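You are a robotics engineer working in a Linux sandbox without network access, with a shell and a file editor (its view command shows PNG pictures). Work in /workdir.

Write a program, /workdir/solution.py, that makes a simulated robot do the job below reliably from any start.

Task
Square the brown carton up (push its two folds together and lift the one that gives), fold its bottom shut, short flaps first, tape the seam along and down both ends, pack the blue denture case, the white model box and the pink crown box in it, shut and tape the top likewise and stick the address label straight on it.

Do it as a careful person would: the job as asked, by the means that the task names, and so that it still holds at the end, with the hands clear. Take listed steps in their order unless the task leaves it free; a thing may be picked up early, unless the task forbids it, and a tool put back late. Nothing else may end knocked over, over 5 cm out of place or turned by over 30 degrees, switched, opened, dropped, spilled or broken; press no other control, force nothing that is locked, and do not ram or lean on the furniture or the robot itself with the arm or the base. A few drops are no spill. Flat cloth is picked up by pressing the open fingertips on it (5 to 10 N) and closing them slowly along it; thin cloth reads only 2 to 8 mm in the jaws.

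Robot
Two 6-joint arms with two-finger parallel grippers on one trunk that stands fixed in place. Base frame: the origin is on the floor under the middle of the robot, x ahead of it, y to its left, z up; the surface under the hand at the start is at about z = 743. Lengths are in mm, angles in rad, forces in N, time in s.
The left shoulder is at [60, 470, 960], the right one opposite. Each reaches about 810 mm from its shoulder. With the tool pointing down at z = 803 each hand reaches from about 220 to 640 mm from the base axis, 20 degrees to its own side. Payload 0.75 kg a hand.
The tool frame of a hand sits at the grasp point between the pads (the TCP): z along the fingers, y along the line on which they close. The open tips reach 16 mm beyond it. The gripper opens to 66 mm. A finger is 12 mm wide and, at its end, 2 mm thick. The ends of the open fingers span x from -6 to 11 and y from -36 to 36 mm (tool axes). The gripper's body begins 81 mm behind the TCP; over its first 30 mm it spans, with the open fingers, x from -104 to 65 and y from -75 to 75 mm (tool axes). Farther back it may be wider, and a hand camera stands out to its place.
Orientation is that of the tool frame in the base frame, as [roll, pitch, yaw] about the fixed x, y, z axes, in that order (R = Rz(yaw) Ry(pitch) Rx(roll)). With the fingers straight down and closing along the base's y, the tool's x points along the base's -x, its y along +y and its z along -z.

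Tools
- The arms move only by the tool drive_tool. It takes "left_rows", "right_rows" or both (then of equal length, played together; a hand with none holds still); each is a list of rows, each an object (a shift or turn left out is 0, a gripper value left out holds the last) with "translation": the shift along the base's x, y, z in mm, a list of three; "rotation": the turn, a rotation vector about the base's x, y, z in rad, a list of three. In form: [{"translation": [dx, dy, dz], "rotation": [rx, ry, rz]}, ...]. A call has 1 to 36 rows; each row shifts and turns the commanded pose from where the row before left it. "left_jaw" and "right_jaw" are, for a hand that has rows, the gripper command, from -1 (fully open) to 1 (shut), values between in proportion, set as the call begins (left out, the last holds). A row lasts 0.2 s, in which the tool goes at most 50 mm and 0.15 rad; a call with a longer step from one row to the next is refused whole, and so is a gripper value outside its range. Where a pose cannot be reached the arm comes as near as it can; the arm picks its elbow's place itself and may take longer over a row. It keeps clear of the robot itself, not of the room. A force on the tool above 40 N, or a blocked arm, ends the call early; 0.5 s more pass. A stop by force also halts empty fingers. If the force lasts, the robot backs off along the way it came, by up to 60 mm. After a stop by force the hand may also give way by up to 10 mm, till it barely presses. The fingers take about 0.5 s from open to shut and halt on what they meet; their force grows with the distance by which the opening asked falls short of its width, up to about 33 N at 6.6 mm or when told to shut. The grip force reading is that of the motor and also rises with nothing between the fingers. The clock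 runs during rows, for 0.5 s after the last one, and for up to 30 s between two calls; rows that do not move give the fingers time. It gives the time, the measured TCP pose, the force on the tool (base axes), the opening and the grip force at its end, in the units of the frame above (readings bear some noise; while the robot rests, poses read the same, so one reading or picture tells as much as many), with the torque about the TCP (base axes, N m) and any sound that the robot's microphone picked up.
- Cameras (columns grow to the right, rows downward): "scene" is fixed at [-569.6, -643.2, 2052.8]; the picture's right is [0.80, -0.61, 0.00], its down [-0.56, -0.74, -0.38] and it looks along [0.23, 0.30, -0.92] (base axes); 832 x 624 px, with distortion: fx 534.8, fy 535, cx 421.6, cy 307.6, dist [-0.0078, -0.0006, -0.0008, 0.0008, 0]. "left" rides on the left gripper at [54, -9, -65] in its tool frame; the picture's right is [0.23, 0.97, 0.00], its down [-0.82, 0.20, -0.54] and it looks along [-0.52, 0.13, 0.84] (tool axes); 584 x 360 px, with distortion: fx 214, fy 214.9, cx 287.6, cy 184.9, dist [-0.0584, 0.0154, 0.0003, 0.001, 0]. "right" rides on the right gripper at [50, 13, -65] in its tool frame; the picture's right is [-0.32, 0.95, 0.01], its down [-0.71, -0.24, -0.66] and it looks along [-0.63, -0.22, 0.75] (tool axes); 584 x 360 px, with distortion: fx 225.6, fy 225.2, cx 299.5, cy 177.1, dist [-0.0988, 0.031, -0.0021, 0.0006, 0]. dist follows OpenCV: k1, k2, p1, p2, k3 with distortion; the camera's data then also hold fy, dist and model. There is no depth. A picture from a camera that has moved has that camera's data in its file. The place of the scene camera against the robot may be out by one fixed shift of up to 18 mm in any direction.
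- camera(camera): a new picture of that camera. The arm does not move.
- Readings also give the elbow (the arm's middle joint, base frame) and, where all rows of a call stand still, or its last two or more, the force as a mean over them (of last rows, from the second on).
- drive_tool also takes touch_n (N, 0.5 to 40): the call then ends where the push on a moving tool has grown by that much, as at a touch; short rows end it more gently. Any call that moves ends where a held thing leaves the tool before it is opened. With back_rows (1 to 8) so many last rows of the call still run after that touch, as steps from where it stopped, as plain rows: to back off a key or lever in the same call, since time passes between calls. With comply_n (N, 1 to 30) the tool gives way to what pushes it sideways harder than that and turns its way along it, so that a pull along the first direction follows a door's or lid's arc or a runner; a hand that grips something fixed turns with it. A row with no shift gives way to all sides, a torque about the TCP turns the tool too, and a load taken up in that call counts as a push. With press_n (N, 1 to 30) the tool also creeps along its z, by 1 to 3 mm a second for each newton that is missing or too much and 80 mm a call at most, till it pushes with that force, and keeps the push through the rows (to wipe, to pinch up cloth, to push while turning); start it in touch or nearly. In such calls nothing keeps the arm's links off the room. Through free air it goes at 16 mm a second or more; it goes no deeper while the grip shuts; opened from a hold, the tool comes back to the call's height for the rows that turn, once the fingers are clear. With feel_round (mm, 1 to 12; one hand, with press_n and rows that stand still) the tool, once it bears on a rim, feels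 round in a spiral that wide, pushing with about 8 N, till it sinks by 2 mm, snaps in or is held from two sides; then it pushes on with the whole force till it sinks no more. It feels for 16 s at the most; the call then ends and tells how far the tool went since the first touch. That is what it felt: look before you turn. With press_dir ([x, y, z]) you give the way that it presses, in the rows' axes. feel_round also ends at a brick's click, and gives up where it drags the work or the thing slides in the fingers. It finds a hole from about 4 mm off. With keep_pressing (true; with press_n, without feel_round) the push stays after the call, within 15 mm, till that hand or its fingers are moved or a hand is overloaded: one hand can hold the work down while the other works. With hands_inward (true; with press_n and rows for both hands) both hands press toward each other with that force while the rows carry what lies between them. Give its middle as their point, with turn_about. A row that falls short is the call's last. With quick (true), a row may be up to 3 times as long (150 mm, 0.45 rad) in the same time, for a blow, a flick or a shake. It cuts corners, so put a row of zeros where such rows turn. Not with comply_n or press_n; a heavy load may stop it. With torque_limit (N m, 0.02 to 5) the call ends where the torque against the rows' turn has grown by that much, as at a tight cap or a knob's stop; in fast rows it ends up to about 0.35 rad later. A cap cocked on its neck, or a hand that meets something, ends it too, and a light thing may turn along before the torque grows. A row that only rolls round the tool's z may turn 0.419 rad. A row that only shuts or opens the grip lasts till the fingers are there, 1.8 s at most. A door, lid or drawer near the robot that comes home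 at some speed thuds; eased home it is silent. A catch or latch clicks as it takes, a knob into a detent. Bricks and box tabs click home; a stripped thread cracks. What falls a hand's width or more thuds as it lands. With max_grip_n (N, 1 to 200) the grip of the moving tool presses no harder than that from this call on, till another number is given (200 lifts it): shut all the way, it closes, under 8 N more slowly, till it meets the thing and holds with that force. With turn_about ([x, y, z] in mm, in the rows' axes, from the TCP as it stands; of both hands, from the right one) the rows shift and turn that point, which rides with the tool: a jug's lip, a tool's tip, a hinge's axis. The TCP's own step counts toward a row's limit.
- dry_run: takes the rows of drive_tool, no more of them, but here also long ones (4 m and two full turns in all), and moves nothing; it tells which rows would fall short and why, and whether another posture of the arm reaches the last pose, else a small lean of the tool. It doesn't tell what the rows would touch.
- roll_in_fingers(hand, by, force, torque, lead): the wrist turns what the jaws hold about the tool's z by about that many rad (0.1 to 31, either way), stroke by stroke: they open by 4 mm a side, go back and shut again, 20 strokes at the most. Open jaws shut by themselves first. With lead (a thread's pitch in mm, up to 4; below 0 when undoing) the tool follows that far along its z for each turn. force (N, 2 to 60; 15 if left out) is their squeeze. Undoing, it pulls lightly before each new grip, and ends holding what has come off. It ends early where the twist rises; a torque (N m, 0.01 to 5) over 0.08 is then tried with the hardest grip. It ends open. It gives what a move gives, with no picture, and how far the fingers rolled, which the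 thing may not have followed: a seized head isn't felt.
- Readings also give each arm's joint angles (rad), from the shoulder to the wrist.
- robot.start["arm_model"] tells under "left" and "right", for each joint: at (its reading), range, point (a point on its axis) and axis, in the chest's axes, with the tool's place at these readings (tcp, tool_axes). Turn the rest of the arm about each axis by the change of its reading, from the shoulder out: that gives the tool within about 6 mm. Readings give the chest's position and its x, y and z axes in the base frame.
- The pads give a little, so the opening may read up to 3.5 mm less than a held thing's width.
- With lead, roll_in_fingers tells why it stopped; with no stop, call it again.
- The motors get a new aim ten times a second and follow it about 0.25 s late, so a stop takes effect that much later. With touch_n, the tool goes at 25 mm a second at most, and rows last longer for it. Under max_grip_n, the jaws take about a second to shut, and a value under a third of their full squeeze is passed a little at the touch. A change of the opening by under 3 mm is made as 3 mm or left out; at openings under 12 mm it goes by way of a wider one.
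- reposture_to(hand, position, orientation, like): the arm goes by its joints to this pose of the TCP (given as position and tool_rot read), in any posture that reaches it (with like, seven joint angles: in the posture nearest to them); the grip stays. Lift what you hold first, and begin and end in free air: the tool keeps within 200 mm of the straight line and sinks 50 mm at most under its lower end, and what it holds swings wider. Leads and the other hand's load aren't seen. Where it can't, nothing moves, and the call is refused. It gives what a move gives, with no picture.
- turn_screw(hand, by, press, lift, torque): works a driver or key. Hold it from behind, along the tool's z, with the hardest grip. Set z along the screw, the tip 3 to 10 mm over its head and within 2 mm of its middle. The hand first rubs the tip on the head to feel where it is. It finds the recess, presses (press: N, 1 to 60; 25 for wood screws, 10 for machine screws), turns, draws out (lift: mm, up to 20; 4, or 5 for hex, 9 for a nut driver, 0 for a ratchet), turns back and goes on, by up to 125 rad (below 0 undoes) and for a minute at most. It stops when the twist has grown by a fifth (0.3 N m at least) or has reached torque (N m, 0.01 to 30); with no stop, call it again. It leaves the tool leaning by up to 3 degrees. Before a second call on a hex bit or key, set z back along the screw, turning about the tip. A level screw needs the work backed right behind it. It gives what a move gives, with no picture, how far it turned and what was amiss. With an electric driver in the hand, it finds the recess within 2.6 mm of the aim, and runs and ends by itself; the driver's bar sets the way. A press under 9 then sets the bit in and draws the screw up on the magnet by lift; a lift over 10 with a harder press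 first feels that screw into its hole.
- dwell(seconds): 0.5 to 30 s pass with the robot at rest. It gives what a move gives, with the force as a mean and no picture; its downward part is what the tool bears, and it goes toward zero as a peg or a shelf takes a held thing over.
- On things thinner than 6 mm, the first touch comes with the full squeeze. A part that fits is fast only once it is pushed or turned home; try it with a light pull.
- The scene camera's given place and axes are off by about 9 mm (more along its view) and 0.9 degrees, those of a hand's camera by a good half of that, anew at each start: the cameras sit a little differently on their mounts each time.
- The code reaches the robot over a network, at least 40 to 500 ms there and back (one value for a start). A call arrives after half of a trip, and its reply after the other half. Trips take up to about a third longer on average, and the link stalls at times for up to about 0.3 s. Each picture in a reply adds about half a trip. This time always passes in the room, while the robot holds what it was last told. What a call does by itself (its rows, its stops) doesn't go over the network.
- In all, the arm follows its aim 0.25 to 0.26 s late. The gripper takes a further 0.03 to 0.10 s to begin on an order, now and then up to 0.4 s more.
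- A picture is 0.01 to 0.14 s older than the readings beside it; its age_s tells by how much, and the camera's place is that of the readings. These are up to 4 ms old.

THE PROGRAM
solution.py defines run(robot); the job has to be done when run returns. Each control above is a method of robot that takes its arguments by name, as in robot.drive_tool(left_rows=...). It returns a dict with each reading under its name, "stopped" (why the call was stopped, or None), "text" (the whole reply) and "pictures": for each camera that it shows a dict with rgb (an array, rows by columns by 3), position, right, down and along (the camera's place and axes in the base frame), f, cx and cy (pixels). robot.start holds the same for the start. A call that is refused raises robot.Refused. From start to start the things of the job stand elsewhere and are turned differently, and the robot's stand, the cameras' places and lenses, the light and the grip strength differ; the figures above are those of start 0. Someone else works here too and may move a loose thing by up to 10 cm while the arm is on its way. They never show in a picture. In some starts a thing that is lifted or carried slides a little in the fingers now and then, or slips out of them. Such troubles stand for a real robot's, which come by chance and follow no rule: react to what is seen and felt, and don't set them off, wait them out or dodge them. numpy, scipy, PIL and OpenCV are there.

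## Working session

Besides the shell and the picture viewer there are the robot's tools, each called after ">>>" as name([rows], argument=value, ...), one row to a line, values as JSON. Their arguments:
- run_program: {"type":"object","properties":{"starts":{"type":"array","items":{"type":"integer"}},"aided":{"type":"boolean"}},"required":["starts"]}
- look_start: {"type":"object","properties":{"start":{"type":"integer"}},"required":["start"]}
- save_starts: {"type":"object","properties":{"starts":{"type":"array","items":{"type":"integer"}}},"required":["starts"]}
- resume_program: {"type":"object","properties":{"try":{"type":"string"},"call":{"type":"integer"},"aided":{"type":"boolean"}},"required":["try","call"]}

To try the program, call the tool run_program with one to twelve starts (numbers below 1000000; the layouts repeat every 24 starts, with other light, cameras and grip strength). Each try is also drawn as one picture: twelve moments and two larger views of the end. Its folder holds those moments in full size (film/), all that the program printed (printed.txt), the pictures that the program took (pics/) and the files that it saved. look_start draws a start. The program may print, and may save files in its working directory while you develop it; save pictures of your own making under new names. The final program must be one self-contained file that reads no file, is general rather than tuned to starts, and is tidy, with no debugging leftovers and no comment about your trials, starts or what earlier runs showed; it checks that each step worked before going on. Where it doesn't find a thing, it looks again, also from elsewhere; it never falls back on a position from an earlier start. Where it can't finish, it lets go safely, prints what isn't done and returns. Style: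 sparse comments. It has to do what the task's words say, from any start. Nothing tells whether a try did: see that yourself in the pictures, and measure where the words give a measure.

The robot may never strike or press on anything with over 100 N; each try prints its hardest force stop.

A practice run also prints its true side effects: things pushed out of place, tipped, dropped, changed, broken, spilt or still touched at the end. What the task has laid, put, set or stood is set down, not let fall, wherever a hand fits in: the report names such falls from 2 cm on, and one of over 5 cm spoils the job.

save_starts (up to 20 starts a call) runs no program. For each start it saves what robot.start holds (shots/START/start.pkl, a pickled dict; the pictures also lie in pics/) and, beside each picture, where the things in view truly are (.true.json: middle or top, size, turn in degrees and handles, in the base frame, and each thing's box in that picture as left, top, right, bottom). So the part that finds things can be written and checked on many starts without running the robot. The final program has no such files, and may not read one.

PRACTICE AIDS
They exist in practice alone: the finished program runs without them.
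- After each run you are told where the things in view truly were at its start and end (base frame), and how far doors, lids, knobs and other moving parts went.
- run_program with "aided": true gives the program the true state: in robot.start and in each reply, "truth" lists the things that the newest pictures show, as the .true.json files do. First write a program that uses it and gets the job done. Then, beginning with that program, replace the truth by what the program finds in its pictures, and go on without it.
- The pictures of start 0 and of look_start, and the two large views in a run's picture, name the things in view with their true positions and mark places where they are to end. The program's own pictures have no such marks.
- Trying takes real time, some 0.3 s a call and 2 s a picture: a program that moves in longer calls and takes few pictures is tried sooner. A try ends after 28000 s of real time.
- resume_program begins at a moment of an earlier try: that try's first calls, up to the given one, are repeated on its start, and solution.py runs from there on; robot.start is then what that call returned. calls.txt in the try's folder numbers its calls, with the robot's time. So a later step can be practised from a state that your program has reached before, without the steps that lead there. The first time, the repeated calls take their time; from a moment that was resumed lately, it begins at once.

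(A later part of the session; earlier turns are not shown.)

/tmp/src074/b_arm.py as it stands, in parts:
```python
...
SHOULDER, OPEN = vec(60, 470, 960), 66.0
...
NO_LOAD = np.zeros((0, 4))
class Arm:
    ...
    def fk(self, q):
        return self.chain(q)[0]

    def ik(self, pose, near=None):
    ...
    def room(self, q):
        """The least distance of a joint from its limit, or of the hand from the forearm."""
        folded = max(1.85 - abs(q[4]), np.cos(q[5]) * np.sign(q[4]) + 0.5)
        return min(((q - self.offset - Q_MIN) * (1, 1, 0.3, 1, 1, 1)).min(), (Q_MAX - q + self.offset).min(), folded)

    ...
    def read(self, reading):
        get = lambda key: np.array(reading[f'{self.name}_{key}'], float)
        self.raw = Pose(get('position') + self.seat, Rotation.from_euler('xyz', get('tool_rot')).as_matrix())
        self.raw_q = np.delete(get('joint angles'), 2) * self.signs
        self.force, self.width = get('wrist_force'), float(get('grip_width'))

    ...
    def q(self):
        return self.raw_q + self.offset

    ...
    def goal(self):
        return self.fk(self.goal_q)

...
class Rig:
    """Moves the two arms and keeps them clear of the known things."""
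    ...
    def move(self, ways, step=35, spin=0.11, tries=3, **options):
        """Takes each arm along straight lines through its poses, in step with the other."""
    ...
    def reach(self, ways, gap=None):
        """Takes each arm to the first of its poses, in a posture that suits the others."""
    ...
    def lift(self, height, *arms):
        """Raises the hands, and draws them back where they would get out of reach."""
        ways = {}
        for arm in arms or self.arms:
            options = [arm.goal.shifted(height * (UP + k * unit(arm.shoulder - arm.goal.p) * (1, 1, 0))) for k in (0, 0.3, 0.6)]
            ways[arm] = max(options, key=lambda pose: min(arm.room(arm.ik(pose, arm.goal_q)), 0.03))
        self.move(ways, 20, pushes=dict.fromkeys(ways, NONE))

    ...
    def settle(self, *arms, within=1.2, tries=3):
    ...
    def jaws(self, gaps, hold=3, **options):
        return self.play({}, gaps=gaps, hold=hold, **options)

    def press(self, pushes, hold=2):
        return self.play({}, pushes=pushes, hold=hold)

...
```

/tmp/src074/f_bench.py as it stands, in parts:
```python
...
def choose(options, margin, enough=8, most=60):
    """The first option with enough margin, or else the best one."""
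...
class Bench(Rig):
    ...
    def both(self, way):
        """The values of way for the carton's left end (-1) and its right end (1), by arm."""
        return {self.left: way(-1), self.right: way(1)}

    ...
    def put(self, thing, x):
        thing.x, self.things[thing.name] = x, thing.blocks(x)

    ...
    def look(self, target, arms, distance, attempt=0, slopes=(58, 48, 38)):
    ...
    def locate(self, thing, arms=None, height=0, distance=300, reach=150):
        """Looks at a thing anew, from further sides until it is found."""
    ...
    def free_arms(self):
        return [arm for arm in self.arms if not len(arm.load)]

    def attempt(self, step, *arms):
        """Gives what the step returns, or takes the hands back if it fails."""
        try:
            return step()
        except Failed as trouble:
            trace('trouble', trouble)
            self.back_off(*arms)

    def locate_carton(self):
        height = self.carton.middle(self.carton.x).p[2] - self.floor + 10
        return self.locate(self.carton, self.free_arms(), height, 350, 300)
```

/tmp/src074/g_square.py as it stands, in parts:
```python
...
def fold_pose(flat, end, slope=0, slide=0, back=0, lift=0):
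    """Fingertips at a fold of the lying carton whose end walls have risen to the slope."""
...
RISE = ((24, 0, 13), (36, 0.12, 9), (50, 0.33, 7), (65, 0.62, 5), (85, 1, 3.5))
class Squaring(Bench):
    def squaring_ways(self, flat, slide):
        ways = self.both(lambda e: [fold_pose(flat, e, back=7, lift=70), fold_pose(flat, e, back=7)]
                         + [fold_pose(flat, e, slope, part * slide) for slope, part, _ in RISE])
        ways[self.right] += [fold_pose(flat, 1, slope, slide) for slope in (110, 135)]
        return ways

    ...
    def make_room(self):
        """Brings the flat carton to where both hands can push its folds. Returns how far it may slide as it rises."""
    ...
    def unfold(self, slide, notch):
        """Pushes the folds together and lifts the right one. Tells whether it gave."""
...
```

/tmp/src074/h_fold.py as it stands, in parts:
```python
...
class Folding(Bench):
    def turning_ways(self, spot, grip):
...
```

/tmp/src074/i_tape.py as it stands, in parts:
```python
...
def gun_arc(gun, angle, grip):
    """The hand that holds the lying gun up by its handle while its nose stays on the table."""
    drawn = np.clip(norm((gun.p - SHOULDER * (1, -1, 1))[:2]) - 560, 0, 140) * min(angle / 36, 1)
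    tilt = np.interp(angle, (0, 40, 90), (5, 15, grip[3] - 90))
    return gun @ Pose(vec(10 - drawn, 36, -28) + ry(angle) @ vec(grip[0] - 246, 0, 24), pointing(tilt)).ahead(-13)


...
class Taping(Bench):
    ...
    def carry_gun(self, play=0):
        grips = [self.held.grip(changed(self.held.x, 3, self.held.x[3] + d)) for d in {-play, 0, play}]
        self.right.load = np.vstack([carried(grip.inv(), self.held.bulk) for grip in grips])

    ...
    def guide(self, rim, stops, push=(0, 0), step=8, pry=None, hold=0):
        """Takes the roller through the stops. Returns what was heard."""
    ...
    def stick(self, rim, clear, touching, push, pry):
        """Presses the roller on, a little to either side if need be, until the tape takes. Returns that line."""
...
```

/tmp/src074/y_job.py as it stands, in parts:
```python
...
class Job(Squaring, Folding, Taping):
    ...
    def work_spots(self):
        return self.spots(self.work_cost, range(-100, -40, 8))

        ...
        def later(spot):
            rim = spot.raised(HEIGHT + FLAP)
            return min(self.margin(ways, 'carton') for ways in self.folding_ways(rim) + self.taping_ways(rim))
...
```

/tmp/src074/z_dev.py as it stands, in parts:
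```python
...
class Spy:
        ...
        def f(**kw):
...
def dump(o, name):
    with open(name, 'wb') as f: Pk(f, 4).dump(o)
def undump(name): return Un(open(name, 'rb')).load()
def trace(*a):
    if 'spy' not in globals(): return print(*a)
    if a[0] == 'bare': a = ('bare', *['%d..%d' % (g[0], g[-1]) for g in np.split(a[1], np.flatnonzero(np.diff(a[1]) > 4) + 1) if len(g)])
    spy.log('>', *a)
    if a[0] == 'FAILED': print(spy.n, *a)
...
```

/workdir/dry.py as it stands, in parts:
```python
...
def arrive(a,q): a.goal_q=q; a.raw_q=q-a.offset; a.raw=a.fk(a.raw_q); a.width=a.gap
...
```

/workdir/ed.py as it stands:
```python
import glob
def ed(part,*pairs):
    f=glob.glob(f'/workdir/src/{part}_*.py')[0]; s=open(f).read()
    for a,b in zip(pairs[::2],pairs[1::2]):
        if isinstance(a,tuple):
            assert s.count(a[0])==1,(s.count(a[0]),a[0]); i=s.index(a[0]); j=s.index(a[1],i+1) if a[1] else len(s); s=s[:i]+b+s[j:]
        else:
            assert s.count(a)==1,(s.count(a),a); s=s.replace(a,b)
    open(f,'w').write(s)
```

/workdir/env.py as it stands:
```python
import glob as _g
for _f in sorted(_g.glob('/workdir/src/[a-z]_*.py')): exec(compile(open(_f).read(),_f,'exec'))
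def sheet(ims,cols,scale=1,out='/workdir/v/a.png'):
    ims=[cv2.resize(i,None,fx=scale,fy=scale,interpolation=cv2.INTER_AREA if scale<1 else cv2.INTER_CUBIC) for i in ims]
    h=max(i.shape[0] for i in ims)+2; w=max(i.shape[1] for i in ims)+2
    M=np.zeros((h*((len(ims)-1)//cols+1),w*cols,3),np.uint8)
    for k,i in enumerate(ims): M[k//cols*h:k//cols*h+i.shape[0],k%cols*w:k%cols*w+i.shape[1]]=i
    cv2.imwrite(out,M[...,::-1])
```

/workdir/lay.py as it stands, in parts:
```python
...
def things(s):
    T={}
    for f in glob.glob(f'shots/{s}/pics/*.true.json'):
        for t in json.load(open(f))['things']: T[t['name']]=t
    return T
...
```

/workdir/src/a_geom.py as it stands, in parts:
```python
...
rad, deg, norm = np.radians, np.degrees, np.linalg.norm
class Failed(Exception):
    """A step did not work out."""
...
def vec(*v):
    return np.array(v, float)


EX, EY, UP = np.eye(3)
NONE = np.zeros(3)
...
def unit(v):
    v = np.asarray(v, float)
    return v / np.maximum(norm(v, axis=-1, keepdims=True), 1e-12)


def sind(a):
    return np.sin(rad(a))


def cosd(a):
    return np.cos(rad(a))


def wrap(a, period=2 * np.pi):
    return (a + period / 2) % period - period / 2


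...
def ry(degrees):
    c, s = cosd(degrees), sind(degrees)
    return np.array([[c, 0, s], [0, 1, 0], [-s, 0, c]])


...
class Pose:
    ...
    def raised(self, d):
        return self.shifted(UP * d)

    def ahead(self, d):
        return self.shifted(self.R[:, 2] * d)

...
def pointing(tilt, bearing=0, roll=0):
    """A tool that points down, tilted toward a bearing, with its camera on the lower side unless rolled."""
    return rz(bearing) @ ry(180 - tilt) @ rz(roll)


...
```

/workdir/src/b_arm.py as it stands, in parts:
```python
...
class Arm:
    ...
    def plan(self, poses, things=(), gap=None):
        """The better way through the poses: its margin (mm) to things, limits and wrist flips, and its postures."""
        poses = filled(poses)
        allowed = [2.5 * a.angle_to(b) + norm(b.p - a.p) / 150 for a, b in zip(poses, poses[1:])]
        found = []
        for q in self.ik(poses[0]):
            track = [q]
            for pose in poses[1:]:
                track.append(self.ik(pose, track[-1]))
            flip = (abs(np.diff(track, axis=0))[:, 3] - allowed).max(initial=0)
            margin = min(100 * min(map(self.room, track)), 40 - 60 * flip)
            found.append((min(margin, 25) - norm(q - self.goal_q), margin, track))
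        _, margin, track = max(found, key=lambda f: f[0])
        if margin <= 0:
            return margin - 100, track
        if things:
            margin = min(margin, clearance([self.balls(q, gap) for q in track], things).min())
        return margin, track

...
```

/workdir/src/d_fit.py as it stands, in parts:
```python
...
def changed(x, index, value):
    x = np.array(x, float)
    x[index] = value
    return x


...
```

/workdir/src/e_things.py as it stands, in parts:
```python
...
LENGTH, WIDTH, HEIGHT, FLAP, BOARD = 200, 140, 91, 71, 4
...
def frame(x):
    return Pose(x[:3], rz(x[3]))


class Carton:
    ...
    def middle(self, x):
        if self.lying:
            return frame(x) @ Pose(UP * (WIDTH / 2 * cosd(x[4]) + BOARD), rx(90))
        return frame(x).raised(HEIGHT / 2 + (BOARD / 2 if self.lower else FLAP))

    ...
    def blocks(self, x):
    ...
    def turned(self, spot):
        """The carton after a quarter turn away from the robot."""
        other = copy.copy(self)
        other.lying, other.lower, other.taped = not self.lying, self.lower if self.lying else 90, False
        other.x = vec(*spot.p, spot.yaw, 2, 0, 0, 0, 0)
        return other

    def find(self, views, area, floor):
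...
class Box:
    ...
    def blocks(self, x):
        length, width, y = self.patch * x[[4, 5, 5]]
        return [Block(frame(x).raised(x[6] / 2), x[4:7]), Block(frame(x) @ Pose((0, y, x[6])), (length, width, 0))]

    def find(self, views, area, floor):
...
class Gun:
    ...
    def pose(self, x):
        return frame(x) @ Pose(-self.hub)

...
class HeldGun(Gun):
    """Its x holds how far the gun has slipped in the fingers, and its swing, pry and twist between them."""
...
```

```bash
cd /workdir && cat exp/e32.py exp/e33.py dry.py dry_more.py; sed -n '/^def changed/,$p' src/d_fit.py
```

```text
def lab(tag):
    t=spy.T['address label']; print(spy.n,tag,(L.pose.p-L.goal.p).round(),L.force.round(),L.width,'address label' in spy.now,{k:v for k,v in t.items() if k!='name'},spy.heard); spy.heard=[]
def LP(F,x,z,p=35,k=1):
    zz=vec(cosd(p),0,-sind(p)); return F@tip_at((x,0,z),axes(zz,k*vec(sind(p),0,cosd(p))))
def run(robot):
    setup(robot); load('054_start3/g'); S=stand()
    F=Pose((696,163,816),rz(rad(3)))@Pose((-57,0,0))
    lookat(R,vec(560,-40,980),vec(650,160,850))
    rig.move({L:L.goal.shifted(UP*60)})
    rig.swing({L:L.plan([LP(F,-40,80),LP(F,-15,0),LP(F,15,0),LP(F,15,120)])[1][0]},gaps={L:26})
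    rig.move({L:LP(F,-15,0)}); rig.settle(L); snap(rig,'left'); rig.move({L:LP(F,14,0)},step=6); rig.settle(L); snap(rig,'left'); lab('at'); save('a')
    rig.jaws({L:0},hold=4); snap(rig,'right'); lab('shut')
    for x,z in ((16,15),(22,40),(35,75),(35,130)):
        rig.move({L:LP(F,x,z)},step=6,hold=1); snap(rig,'right'); lab((x,z))
    snap(rig,'left'); save('b')
def lab(tag):
    t=spy.T['address label']; print(spy.n,tag,(L.pose.p-L.goal.p).round(),L.force.round(),L.width,'address label' in spy.now,{k:v for k,v in t.items() if k!='name'},spy.heard); spy.heard=[]
def LP(F,x,z,p=35,k=1):
    zz=vec(cosd(p),0,-sind(p)); return F@tip_at((x,0,z),axes(zz,k*vec(sind(p),0,cosd(p))))
def run(robot):
    setup(robot); load('059_start3/b'); S=stand(); F=S@Pose((0,20,0))
    A=lambda a:LP(F,57-100*cosd(a),100*sind(a)+2,22)
    rig.move({L:L.goal.shifted(UP*100)})
    lookat(R,S@vec(110,-90,110),S@vec(0,20,0))
    q0=L.goal_q; q1=L.plan([A(36).shifted(UP*60),A(36),A(3)])[1][0]; done=0
    for k in (1,.9,.8,.7,.5,.3,.8,.9,.95,1):
        if k<=done: continue
        g=L.goal_q
        try: rig.swing({L:q0+k*(q1-q0)}); done=k; ok=1
        except spy.Refused as e: L.goal_q=g; ok=str(e)
        print(k,ok,clearance(L.balls(q0+k*(q1-q0)),[R.balls(R.q)]).round(),deg(L.q).round())
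    if done<1:
        qr=R.goal_q; rig.move({R:R.goal.ahead(-120)}); rig.swing({L:q1}); rig.move({R:R.fk(qr)})
    rig.move({L:A(36).shifted(UP*15)}); rig.settle(L); snap(rig,'right'); lab('over'); print(F.p,deg(F.yaw))
    rig.move({L:[A(36),A(25)]},step=8); snap(rig,'right'); lab('25')
    rig.move({L:[A(12),A(3)]},step=8); rig.settle(L); snap(rig,'right'); lab('3'); save('a')
    rig.move({L:L.goal.shifted(UP*5)},gaps={L:12},hold=3); snap(rig,'right'); lab('open')
    rig.move({L:L.goal.shifted(S.R@vec(-35,0,0))},step=6); snap(rig,'right'); lab('back')
    rig.move({L:L.goal.shifted(S.R@vec(-20,0,70))},step=15); snap(rig,'right'); lab('up'); save('b')
    lookat(R,S@vec(0,-110,25),S@vec(0,20,0))
    snap(rig,'left')
"""kinematic dry run from data/jN.pkl (or a run state): dry.py 'steps' N|path ..."""
exec(open('/workdir/t1.py').read())
def where(): return [f'{f.name}:{f.lineno}' for f in traceback.extract_stack() if f.filename[-12:-3].strip('/') and '/src/' in f.filename and 'b_arm' not in f.filename and 'z_dev' not in f.filename][-2:]
class Fake:
    class Refused(Exception): pass
    rows=calls=pics=0
def arrive(a,q): a.goal_q=q; a.raw_q=q-a.offset; a.raw=a.fk(a.raw_q); a.width=a.gap
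def play(self,tracks,pushes=None,gaps=None,hold=0,**o):
    n=max([len(t) for t in tracks.values()]+[0]); at=lambda a,i:(tracks.get(a) or [a.goal_q])[min(i,len(tracks.get(a) or [0])-1)]; Fake.rows+=n+hold+2.5; Fake.calls+=1
    for a,v in (gaps or {}).items(): a.gap=a.width=v
    cl=[clearance(self.left.balls(at(self.left,i)),[self.right.balls(at(self.right,i))]) for i in range(0,n,2)]
    if cl and min(cl)<4: print('    arms %.0f'%min(cl),where())
    for a,t in tracks.items():
        if not t: continue
        r=[a.room(q) for q in t]; i=int(np.argmin(r)); j=abs(np.diff([a.goal_q]+t,axis=0)).max(); w=min(abs(q[4]) for q in t)
        if r[i]<.04 or j>.45 or w<.12 and not o.get('hop'): print('   ',a.name,'room %.2f jump %.2f wrist %.2f'%(r[i],j,w),deg(t[i]).round(),where())
        B=[a.balls(q) for q in t[::-2]]
        for name,th in self.things.items():
            if name not in('carton',) and th and (c:=clearance(B,th).min())<-9 and '-c' in sys.argv: print('   ',a.name,name,round(c),where())
        arrive(a,t[-1])
    return True
Rig.play=play; Rig.hop=lambda s,a,q:play(s,{a:between(a.goal_q,q)},hop=1)
def pictures(s,*arms): Fake.pics+=len(arms); return [None]*len(arms)
Bench.pictures=pictures
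for c in (Carton,Box,Gun,Label): c.find=lambda s,*a:(s.x,1)
if os.path.exists('/workdir/dry_more.py'): exec(open('/workdir/dry_more.py').read())
if '-v' not in sys.argv: trace=lambda *a:a[0] in('turn to','pack') and print('  ',*a)
for s in sys.argv[2:]:
    if s[0]=='-': continue
    job=undump(f'data/j{s}.pkl') if s.isdigit() else undump(f'runs/{s}.pkl')[0]; job.robot=Fake; t=time.process_time(); Fake.rows=Fake.calls=Fake.pics=0
    for a in job.arms: arrive(a,a.goal_q)
    try:
        for step in sys.argv[1].split(): eval('job.'+step+'()'*('(' not in step))
    except Failed as e: print('   FAILED',step,e,[f.name+':%d'%f.lineno for f in traceback.extract_tb(e.__traceback__)[2:]])
    print(s,'sim %.0fs calls %d pics %d cpu %.1f'%(Fake.rows*.2,Fake.calls,Fake.pics,time.process_time()-t))
HeldGun.find=lambda s,v:(changed(s.x,4,0),1)
class _O:
    def __init__(s,*a,**k): pass
    def refine(s,x,*a): return x,1
Outline=_O
_p=Rig.play
def _play(s,tracks,pushes=None,gaps=None,**o):
    r=_p(s,tracks,pushes,gaps,**o); s.heard='rip snap'; names=[f.name for f in traceback.extract_stack()]
    if 'take_gun' in names and s.right.gap==0: s.right.width=20
    return r
Rig.play=_play
Taping.bare_spots=lambda s:(setattr(s.carton,"taped",True),s.put(s.carton,changed(s.carton.x,range(5,9),90)),s.locate_carton(),[s.look(s.carton.rim @ (-104 * a.side, 0, -10), [a], 290, 2, (40, 48, 32)) for a in s.free_arms()],vec())[-1]
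def changed(x, index, value):
    x = np.array(x, float)
    x[index] = value
    return x


def grid(low, high, cell, z):
    return np.stack(np.meshgrid(np.arange(low[0], high[0], cell), np.arange(low[1], high[1], cell), [float(z)]), -1)[:, :, 0]


def vote(views, points, colour):
    """The share of the views in which each point has the colour."""
    values, seen = zip(*(view.pick(view.mask(colour).astype(np.float32), points) for view in views))
    return (np.array(values) * seen).sum(0) / (np.sum(seen, 0) + 0.03 * len(views))


def match(points, marks, yaws):
    """Where on a level grid a pattern fits best. Its marks are lines, each with a map that is high along them."""
    cell, best = points[0, 1, 0] - points[0, 0, 0], (-1, None)
    for yaw in yaws:
        score = 1
        for lines, layer in marks:
            dots = np.vstack([np.linspace(a, b, int(norm(vec(*a) - b)) + 1) for a, b in lines]) @ rz(yaw)[:2, :2].T / cell
            half = int(abs(dots).max()) + 1.5
            kernel = np.histogram2d(dots[:, 1], dots[:, 0], np.arange(-half, half + 1))[0] / len(dots)
            layer = (layer(yaw) if callable(layer) else layer).astype(np.float32)
            score = score * cv2.filter2D(layer, -1, kernel, borderType=cv2.BORDER_CONSTANT)
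        if score.max() > best[0]:
            best = score.max(), Pose(points.reshape(-1, 3)[score.argmax()], rz(yaw))
    return best[1], abs(best[0]) ** (1 / len(marks))


def loop(corners):
    return list(zip(corners, np.roll(corners, 1, 0)))


def oblong(length, width, y=0):
    return loop(vec((1, 1), (1, -1), (-1, -1), (-1, 1)) * (length / 2, width / 2) + (0, y))


def circle(radius):
    return loop([rz(a)[:2, 0] * radius for a in range(0, 360, 30)])


def rim_points(half_length, half_width):
    return np.vstack([np.linspace((*a, 0), (*b, 0), 9)[1:] for a, b in oblong(2 * half_length, 2 * half_width)])
```

```bash
cd /workdir && python3 - <<'E'
from ed import ed
ed('g',('    def unfold(self, slide, notch):','            apart ='),'''    def unfold(self, notch):
        """Pushes the folds together, lifts the right one and bends the walls past square so that they stay."""
        left, right = self.arms
        risen = 90 - self.carton.x[4]
        slide = self.make_room() if risen < 10 else 0
        flat = frame(self.carton.x) @ Pose(EX * WIDTH / 2 * (1 - cosd(risen)))
        along, level = flat.R[:, 0], {-1: flat.raised(2), 1: flat}
        folds = lambda *how, **more: self.both(lambda e: fold_pose(level[e], e, *how, **more))
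        if risen < 10:
            self.reach(self.squaring_ways(flat, slide), 30)
            self.move(folds(back=7, lift=16))
            self.settle(left, right)
            self.move(self.both(lambda e: fold_pose(flat, e, back=7, lift=-2.6 * (e + 1))), 4,
                      pushes=self.both(lambda e: -4 * UP), hold=2)
            for end, arm in ((-1, left), (1, right)):
                level[end] = flat.raised(arm.pose.p[2] - fold_pose(flat, end).p[2] + notch * (end > 0))
            self.move(folds(back=7), 4, pushes=self.both(lambda e: NONE))
            self.settle(right, within=0.6)
            self.move(folds(back=-1), 2)
            self.press({left: 17 * along - 2 * UP, right: -15 * along}, 3)
            self.move({right: right.goal.raised(20)}, 5)
        else:
            self.reach({arm: [pose.raised(80), pose] for arm, pose in folds(risen, back=20).items()}, 30)
            self.move(folds(risen, back=12))
            self.settle(left, right)
            self.move(folds(risen), 4)
        for slope, part, force in (stage for stage in RISE if stage[0] > risen):
            diagonal = flat.R @ vec(LENGTH + WIDTH * cosd(slope), 0, WIDTH * sind(slope))
            push = unit(diagonal) * force
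            self.move(folds(slope, part * slide), 7, pushes={left: push * (1, 1, 0), right: -push})
''',
'if self.stopped or abs(apart','if abs(apart',
'''                trace('unfold failed', slope, round(apart - norm(diagonal), 1), self.stopped)''','''                trace('unfold failed', slope, round(apart - norm(diagonal), 1))''',
'''                self.lift(90)
                return False
''','''                return self.lift(90)
''',
'''self.move({left: folds(85, slide, 15, 8)[left]}, 5, pushes={left: NONE})''','''self.move({left: folds(85, slide, 15, 8)[left]}, 5, pushes={left: NONE}, gaps={left: 40})''',
('''        return True

    def square''',None),'''
    def square(self):
        self.locate_carton()
        for notch in (3.4, 2.4, 4.4, 3.4, 5.5, 1.5, 3.4, 4.4):
            self.attempt(lambda: self.unfold(notch))
            self.locate_carton()
            if self.carton.x[4] < SKEW:
                return
        raise Failed('the folds do not give')

''',
'''(85, 1, 3.5))
''','''(85, 1, 3.5))
SKEW = 16
''')
ed('h','''    def turning_ways(self, spot, grip):
        carton = self.carton
''','''    def turning_ways(self, carton, spot, grip):
''',('    def turn_over(','        self.reach(ways, 60)'),'''    def plan_turn(self, carton, spot):
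        y, z = (-38, 5) if not carton.lying else (-19, 38) if carton.lower else (-5, 38)
        grips = [(y, z, roll + 14 * (y == -19), *tilts) for tilts in ((12, 12), (20, 20), (15, 0)) for roll in (45, 60)]
        return choose((self.turning_ways(carton, spot, grip) for grip in grips), lambda w: self.margin(w, 'carton', gap=60))

    def turn_over(self, spots, later):
        """Takes the carton between both hands and gives it a quarter turn away from the robot. Tells whether it turned."""
        spot, margin = choose(spots, lambda s: m - 50 if (m := later(s)) < 0 else min(m, self.plan_turn(self.carton, s)[1]))
        trace('turn to', spot.p[:2], round(spot.yaw), round(margin))
        outcomes = self.carton.turned(spot), self.carton
        self.attempt(lambda: self.clamp(self.plan_turn(self.carton, spot)[0]))
        self.things['carton'] += outcomes[0].blocks(outcomes[0].x)
        views = self.look(outcomes[0].middle(outcomes[0].x).p, self.arms, 370)
        self.carton, _ = choose(outcomes, lambda carton: carton.find(views, None, self.floor)[1], 0.5)
        self.locate_carton()
        return self.carton is outcomes[0]

    def clamp(self, ways):
''',('''        if not carton.lying:
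            carton.lower''','''
    def folding_ways'''),'')
ed('f','''        height = self.carton.middle(self.carton.x).p[2] - self.floor + 10
        return self.locate(self.carton, self.free_arms(), height, 350, 300)''','''        return self.locate(self.carton, self.free_arms(), self.carton.middle(self.carton.x).p[2] - self.floor, 370, 300)''')
ed('i',('def gun_arc','def gun_pose'),'''def gun_arc(gun, angle, tilt, slip):
    """The hand that holds the lying gun up by its handle while its nose stays on the table."""
    drawn = np.clip(norm((gun.p - SHOULDER * (1, -1, 1))[:2]) - 560, 0, 140) * min(angle / 36, 1)
    return gun @ Pose(vec(10 - drawn, 36, -28) + ry(angle) @ vec(slip - 246, 0, 24), pointing(tilt)).ahead(-13)


''','''gun_arc(gun.pose(gun.x), a, self.held.x) for a in range(0, 91, 10)]''',
'''gun_arc(gun.pose(gun.x), a, np.interp(a, (0, 40, 90), (5, 15, 49)), self.held.x[0]) for a in range(0, 91, 10)]''',
('        right, place = self.right, self.gun','        right.weight = 0\n        self.jaws({right: 46})'),'''        """Sets the gun down on its nose at a slant and lowers its handle."""
        right, place, (slip, _, _, swing) = self.right, self.gun.pose(self.gun.x), self.held.x[:4]
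        arcs = ([gun_arc(place, a, np.interp(a, (0, 70), (last, swing - 70)), slip) for a in range(70, -1, -5)]
                for last in (40, 50, 30, 58, 15, 5))
        right.load = NO_LOAD
        arc, margin = choose(arcs, lambda poses: self.margin({right: poses}, gap=46), 15)
        trace('lay', round(margin))
        self.carry_gun(20)
        self.reach({right: [arc[0].raised(60)] + arc})
        self.settle(right, within=3)
        right.load = NO_LOAD
        for right.weight, part, step in ((3, arc[:1], 8), (1, arc[1:], 18)):
            self.move({right: part}, step, hold=1)
''',
'''            self.guide(line, [(94, 12, -30)], (1, -7), 6)
''','''            self.stroke(line, (22, 12, -30), (50, 12, -18), (96, 12, -18))
''',
'''            self.guide(line, [(-124, -12, -14), (-114, 22, -28), (-90, 26, -28)], step=12, pry=1)
            if line := self.stick(rim, (-88, 20, -28), (-88, 12, -28), (0, -7), 0):
                self.guide(line, [(50, 12, -30)], (1, -7), 7)
''','''            self.guide(line, [(-124, -12, -12), (-114, 22, -16), (-92, 24, -16)], step=12, pry=1)
            self.settle(self.right, within=2)
            self.stroke(rim, (-90, 12, -16), (56, 12, -16))
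''',
'''    def hold_flaps(self):''','''    def stroke(self, line, *stops):
        """Rolls along the top, and again with more force if no tape is heard to come off."""
        for force in (9, 12):
            self.guide(line, stops[:1], (0, -force), 6, hold=2)
            if 'rip' in self.guide(line, stops[1:], (1, -force), 6) or force == 12:
                return
            trace('stroke again')
            self.guide(line, [changed(stop, 1, 45) for stop in stops[::-1]], step=14)

    def hold_flaps(self):''')
E
export OMP_NUM_THREADS=1; cat > dry_more.py <<'E'
HeldGun.find=lambda s,v:(changed(s.x,4,0),1)
class _O:
    def __init__(s,*a,**k): pass
    def refine(s,x,*a): return x,1
    def sweep(s,x,*a): return [x]
Outline=_O
_p=Rig.play
def _play(s,tracks,pushes=None,gaps=None,**o):
    r=_p(s,tracks,pushes,gaps,**o); s.heard='rip snap'; names=[f.name for f in traceback.extract_stack()]
    if 'take_gun' in names and s.right.gap==0: s.right.width=20
    return r
Rig.play=_play
Taping.bare_spots=lambda s:(setattr(s.carton,"taped",True),s.put(s.carton,changed(s.carton.x,range(5,9),90)),s.locate_carton(),[s.look(s.carton.rim @ (-104 * a.side, 0, -10), [a], 290, 2, (40, 48, 32)) for a in s.free_arms()],vec())[-1]
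def inverted(s):
    s.carton=s.carton.turned(next(s.work_spots())); s.put(s.carton,changed(s.carton.x,range(5,9),90)); s.carton.taped=True
    for a in s.arms: arrive(a,a.ik(Pose((300,480*a.side,1060),pointing(0)),vec(0,0,2,0,1,0)))
Job.inverted=inverted
E
sed -i "s/('turn to','pack')/('turn to','pack','lay')/" dry.py
cat > dry2.sh <<'E'
#!/bin/bash
# dry2.sh 'steps' [flags]: all 24 layouts on two CPUs
cd /workdir; export OMP_NUM_THREADS=1; s="$1"; shift
python3 dry.py "$s" $(seq 0 11) "$@" > /tmp/d1 2>&1 & python3 dry.py "$s" $(seq 12 23) "$@" > /tmp/d2 2>&1; wait
cat /tmp/d1 /tmp/d2 | sed -E 's/ +/ /g; s/ calls.*cpu/ cpu/' | awk '/^[0-9]+ sim/{print $0 b; b=""; next}{b=b " |" $0} END{print b}'
E
chmod +x dry2.sh; ./dry2.sh 'inverted take_gun lay_gun' -c
```

```text
0 sim 48s cpu 0.4 | lay 19
1 sim 48s cpu 0.4 | lay 19
2 sim 47s cpu 0.4 | lay 18 | right room 0.57 jump 0.88 wrist 0.06 [ 15. 16. 123. -109. -4. 105.] ['lay_gun:99']
3 sim 45s cpu 0.4 | lay 19 | right room 0.21 jump 0.11 wrist 0.09 [ 12. 5. 159. -2. -24. 1.] ['lay_gun:99']
4 sim 47s cpu 0.3 | lay 19
5 sim 46s cpu 0.3 | lay 20 | right room 0.62 jump 1.06 wrist 0.06 [ 10. 6. 132. -119. -4. 115.] ['lay_gun:99']
6 sim 50s cpu 0.3 | lay 18
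7 sim 43s cpu 0.3 | lay 14
8 sim 43s cpu 0.3 | lay 18 | right room 0.21 jump 1.38 wrist 0.07 [ 15. 6. 160. -10. -16. 5.] ['lay_gun:99']
9 sim 48s cpu 0.3 | lay 18
10 sim 49s cpu 0.3 | lay 20
11 sim 45s cpu 0.3 | lay 3
 |Traceback (most recent call last): | File "/workdir/dry.py", line 30, in <module> | job=undump(f'data/j{s}.pkl') if s.isdigit() else undump(f'runs/{s}.pkl')[0]; job.robot=Fake; t=time.process_time(); Fake.rows=Fake.calls=Fake.pics=0 | ^^^^^^^^^ |AttributeError: 'tuple' object has no attribute 'robot' and no __dict__ for setting new attributes
```

```bash
cd /workdir && python3 - <<'E'
exec(open('env.py').read())
for s in (12,13,15,16,18,19,21,22,23):
    j=undump(f'data/j{s}.pkl')
    if isinstance(j,tuple): dump(j[0],f'data/j{s}.pkl')
from ed import ed
ed('b','''            margin = min(100 * min(map(self.room, track)), 40 - 60 * flip)
''','''            bent = min(p[4] * np.sign(q[4]) for p in track) if allowed else 1
            margin = min(100 * min(map(self.room, track)), 40 - 60 * flip, 150 * bent - 10)
''')
E
./dry2.sh 'inverted take_gun lay_gun' -c
```

```text
0 sim 48s cpu 0.3 | lay 19
1 sim 48s cpu 0.3 | lay 19
2 sim 47s cpu 0.3 | lay 18 | right room 0.57 jump 0.88 wrist 0.06 [ 15. 16. 123. -109. -4. 105.] ['lay_gun:99']
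3 sim 45s cpu 0.4 | lay 19 | right room 0.21 jump 0.11 wrist 0.09 [ 12. 5. 159. -2. -24. 1.] ['lay_gun:99']
4 sim 47s cpu 0.3 | lay 19
5 sim 46s cpu 0.3 | lay 20 | right room 0.62 jump 1.06 wrist 0.06 [ 10. 6. 132. -119. -4. 115.] ['lay_gun:99']
6 sim 50s cpu 0.3 | lay 18
7 sim 43s cpu 0.3 | lay 14
8 sim 43s cpu 0.3 | lay 16 | right room 0.21 jump 1.38 wrist 0.07 [ 15. 6. 160. -10. -16. 5.] ['lay_gun:99']
9 sim 48s cpu 0.4 | lay 18
10 sim 49s cpu 0.3 | lay 20
11 sim 45s cpu 0.4 | lay 3
12 sim 47s cpu 0.6 | lay 16 | right room 0.18 jump 0.52 wrist 0.08 [-13. 8. 161. 7. -30. -2.] ['lay_gun:99']
13 sim 45s cpu 0.4 | lay 18
14 sim 46s cpu 0.5 | lay 19
15 sim 48s cpu 0.5 | lay 20
16 sim 46s cpu 0.4 | lay 18
17 sim 45s cpu 0.4 | lay 20
18 sim 46s cpu 0.4 | lay 19 | right room 0.37 jump 0.36 wrist 0.10 [ 14. 9. 150. 12. -20. -7.] ['lay_gun:99']
19 sim 45s cpu 0.3 | lay 20
20 sim 48s cpu 0.3 | lay 18
21 sim 45s cpu 0.3 | lay 20
22 sim 48s cpu 0.6 | lay 21
23 sim 51s cpu 0.5 | lay 20
```

```bash
cd /workdir && python3 - <<'E'
from ed import ed
ed('i',('        arcs = ([gun_arc','        right.load = NO_LOAD\n        arc,'),'''        arcs = ([gun_arc(place, a, np.interp(a, (0, top), (last, swing - top)), slip) for a in np.linspace(top, 0, 15)]
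                for top in (70, 62, 54) for last in (40, 50, 30, 58, 15))
''','self.margin({right: poses}, gap=46), 15)','self.margin({right: [poses[0].raised(55)] + poses}, gap=46), 15)','arc[0].raised(60)] + arc})\n        self.settle(right, within=3)','arc[0].raised(55)] + arc})\n        self.settle(right, within=3)',
"trace('lay', round(margin))","trace('lay', round(margin), [round(deg(np.arccos(-p.R[2, 2]))) for p in (arc[0], arc[-1])])")
E
./dry2.sh 'inverted take_gun lay_gun' -c
```

```text
0 sim 48s cpu 0.4 | lay 19 [69, 40]
1 sim 48s cpu 0.3 | lay 19 [69, 40]
2 sim 47s cpu 0.3 | lay 18 [69, 40] | right room 0.57 jump 0.88 wrist 0.06 [ 15. 16. 123. -109. -4. 105.] ['lay_gun:99']
3 sim 46s cpu 0.4 | lay 18 [77, 40] | right room 0.21 jump 0.11 wrist 0.09 [ 12. 5. 159. -2. -24. 1.] ['lay_gun:99']
4 sim 47s cpu 0.3 | lay 19 [69, 40]
5 sim 46s cpu 0.3 | lay 20 [77, 40] | right room 0.62 jump 1.06 wrist 0.06 [ 10. 6. 132. -119. -4. 115.] ['lay_gun:99']
6 sim 50s cpu 0.3 | lay 18 [69, 40]
7 sim 44s cpu 0.4 | lay 1 [69, 15]
8 sim 43s cpu 0.3 | lay 16 [69, 30] | right room 0.21 jump 1.38 wrist 0.07 [ 15. 6. 160. -10. -16. 5.] ['lay_gun:99']
9 sim 48s cpu 0.4 | lay 18 [69, 40]
10 sim 49s cpu 0.3 | lay 20 [69, 40]
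11 sim 50s cpu 0.3 | lay -12 [85, 15] | right room 0.04 jump 0.23 wrist 0.16 [-48. -23. 170. -69. -47. 35.] ['lay_gun:96'] | right stand -12 ['lay_gun:96']
12 sim 44s cpu 0.5 | lay 20 [77, 30] | right room 0.28 jump 1.35 wrist 0.05 [-14. 4. 155. 14. -9. -10.] ['lay_gun:99']
13 sim 44s cpu 0.3 | lay 18 [69, 30]
14 sim 46s cpu 0.3 | lay 18 [69, 40]
15 sim 48s cpu 0.4 | lay 20 [69, 40]
16 sim 46s cpu 0.3 | lay 18 [69, 40]
17 sim 45s cpu 0.3 | lay 20 [69, 40]
18 sim 46s cpu 0.4 | lay 19 [77, 40] | right room 0.37 jump 0.36 wrist 0.10 [ 14. 9. 150. 12. -20. -7.] ['lay_gun:99']
19 sim 45s cpu 0.3 | lay 20 [69, 40]
20 sim 48s cpu 0.3 | lay 18 [69, 40]
21 sim 45s cpu 0.3 | lay 20 [69, 40]
22 sim 47s cpu 0.5 | lay 21 [69, 40]
23 sim 51s cpu 0.4 | lay 20 [69, 40]
```

```bash
cd /workdir && python3 - <<'E'
from ed import ed
ed('i','for last in (40, 50, 30, 58, 15))','for last in (40, 50, 30, 58, 20, 10, 0))','self.jaws({right: 46})\n        self.lift(90, right)','self.jaws({right: 46})\n        self.lift(50, right)')
ed('b','''            ways[arm] = max(options, key=lambda pose: min(arm.room(arm.ik(pose, arm.goal_q)), 0.03))
''','''            options = [arm.ik(pose, arm.goal_q) for pose in options] + [arm.goal_q - vec(0, height / 400, 0, 0, 0, 0)]
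            ways[arm] = arm.fk(max(options, key=lambda q: min(arm.room(q), q[4] * np.sign(arm.goal_q[4]) - 0.12, 0.03)))
''')
E
sed -n '/^def why/,$p' t1.py; python3 dry.py 'inverted take_gun lay_gun' 2 3 5 7 8 11 12 -c; python3 - <<'E'
exec(open('env.py').read())
for s in range(24):
    j=undump(f'data/j{s}.pkl'); g=j.gun.pose(j.gun.x); h=g@(-236,36,0); print(s,g.p[:2].round(),round(g.yaw),'r',norm((g.p-j.right.shoulder)[:2]).round(),'h',h[:2].round(),norm((h-j.right.shoulder)[:2]).round(),end=' | ')
    print(*['%s %s y%d L%d R%d'%(b.name[0],b.x[:2].round().astype(int),wrap(b.x[3],180),*[norm(b.x[:2]-a.shoulder[:2]) for a in j.arms]) for b in j.boxes],sep='; ')
E
```

```text
def why(a,poses):
    poses=filled(poses)
    for q in a.ik(poses[0]):
        t=[q]
        for p in poses[1:]: t.append(a.ik(p,t[-1]))
        r=[a.room(q) for q in t]; i=int(np.argmin(r)); print('  ',a.name,'room %.2f at %d/%d'%(r[i],i,len(t)),deg(t[i]).round(),'first',deg(t[0]).round()[3:],'last',deg(t[-1]).round()[3:],'jump %.2f'%abs(np.diff(t,axis=0)).max(initial=0))
   lay 18 [69, 40]
2 sim 44s calls 20 pics 3 cpu 0.4
   lay 18 [77, 40]
3 sim 46s calls 22 pics 3 cpu 0.5
   lay 20 [77, 40]
5 sim 43s calls 21 pics 3 cpu 0.4
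   lay 21 [69, 0]
7 sim 42s calls 17 pics 3 cpu 0.4
   lay 16 [69, 30]
8 sim 44s calls 20 pics 3 cpu 0.3
   lay 11 [69, 0]
11 sim 45s calls 17 pics 3 cpu 0.4
   lay 20 [77, 30]
12 sim 46s calls 21 pics 3 cpu 0.5
0 [ 678. -455.] 19 r 617.0 h [ 443. -499.] 383.0 | b [454  16] y13 L603 R626; w [443 139] y-51 L508 R719; p [594 -64] y44 L757 R670
1 [ 665. -496.] 9 r 606.0 h [ 426. -498.] 368.0 | b [329  65] y-81 L485 R599; w [485  18] y12 L619 R647; p [408 119] y-13 L494 R684
2 [ 750. -285.] 21 r 714.0 h [ 516. -335.] 476.0 | b [338 183] y27 L402 R712; w [406 320] y-21 L378 R865; p [447 244] y8 L449 R815
3 [ 597. -389.] 13 r 543.0 h [ 359. -406.] 305.0 | b [376 133] y-48 L462 R680; w [563 176] y-59 L582 R818; p [462 168] y-33 L502 R754
4 [ 699. -379.] 21 r 647.0 h [ 465. -430.] 410.0 | b [520 254] y-45 L506 R860; w [465 149] y-77 L516 R742; p [557  79] y48 L631 R742
5 [ 719. -353.] 15 r 670.0 h [ 482. -381.] 432.0 | b [519 134] y73 L569 R759; w [397 171] y-88 L451 R725; p [596 101] y24 L651 R784
6 [ 574. -625.] 0 r 538.0 h [ 339. -587.] 303.0 | b [323 -49] y-47 L583 R500; w [468 -54] y50 L665 R586; p [458  42] y-76 L585 R651
7 [ 464. -546.] -26 r 411.0 h [ 268. -411.] 216.0 | b [337  84] y63 L474 R619; w [429  74] y-81 L541 R657; p [502  18] y44 L632 R658
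8 [ 555. -344.] 20 r 511.0 h [ 322. -392.] 272.0 | b [480 179] y62 L512 R773; w [381 192] y83 L426 R736; p [566 -88] y40 L754 R634
9 [ 651. -363.] 26 r 601.0 h [ 423. -435.] 365.0 | b [554  43] y14 L651 R712; w [386 165] y4 L445 R713; p [563 181] y41 L579 R822
10 [ 747. -245.] 30 r 721.0 h [ 525. -332.] 483.0 | b [481 312] y79 L452 R888; w [355 181] y-34 L416 R715; p [492 217] y78 L504 R811
11 [ 491. -574.] 1 r 444.0 h [ 254. -543.] 208.0 | b [323  49] y65 L497 R583; w [455 -39] y83 L644 R586; p [392  21] y77 L559 R594
12 [ 558. -658.] -18 r 532.0 h [ 345. -549.] 296.0 | b [340  65] y77 L492 R603; w [422  30] y-25 L569 R617; p [ 540 -181] y-60 L808 R559
13 [ 512. -553.] -21 r 459.0 h [ 304. -436.] 246.0 | b [325 152] y-49 L415 R677; w [587 -13] y-19 L716 R698; p [394  94] y78 L504 R657
14 [ 631. -431.] 3 r 572.0 h [ 393. -408.] 339.0 | b [290 164] y-70 L380 R672; w [409 155] y53 L468 R713; p [386  49] y27 L531 R611
15 [ 656. -311.] 12 r 617.0 h [ 417. -324.] 387.0 | b [347 215] y-63 L383 R743; w [248 268] y12 L275 R762; p [470 277] y-89 L452 R852
16 [ 639. -545.] -9 r 584.0 h [ 412. -472.] 352.0 | b [351  66] y-87 L497 R610; w [446  69] y21 L556 R663; p [368 -18] y0 L577 R547
17 [ 570. -563.] -36 r 517.0 h [ 401. -395.] 348.0 | b [464 139] y12 L523 R731; w [331 104] y2 L456 R635; p [466  38] y54 L594 R650
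18 [ 643. -402.] 8 r 588.0 h [ 404. -400.] 352.0 | b [322 211] y6 L370 R731; w [411 155] y73 L472 R719; p [556   8] y69 L679 R690
19 [ 681. -455.] -10 r 621.0 h [ 455. -377.] 405.0 | b [298 126] y-78 L417 R641; w [389 160] y-10 L451 R709; p [485 236] y4 L485 R823
20 [ 687. -441.] 18 r 629.0 h [ 451. -478.] 393.0 | b [394 194] y-76 L432 R744; w [297  17] y-11 L511 R543; p [412  38] y3 L556 R619
21 [ 607. -359.] -2 r 559.0 h [ 373. -316.] 349.0 | b [353 196] y-76 L401 R728; w [482 265] y-61 L469 R847; p [438 196] y4 L467 R766
22 [ 587. -302.] 17 r 553.0 h [ 351. -335.] 320.0 | b [329 258] y82 L341 R775; w [417 243] y-6 L422 R796; p [559 278] y79 L534 R898
23 [ 722. -246.] 51 r 699.0 h [ 544. -406.] 489.0 | b [425 169] y-88 L473 R736; w [336 162] y-88 L413 R690; p [553 155] y-74 L584 R796
```

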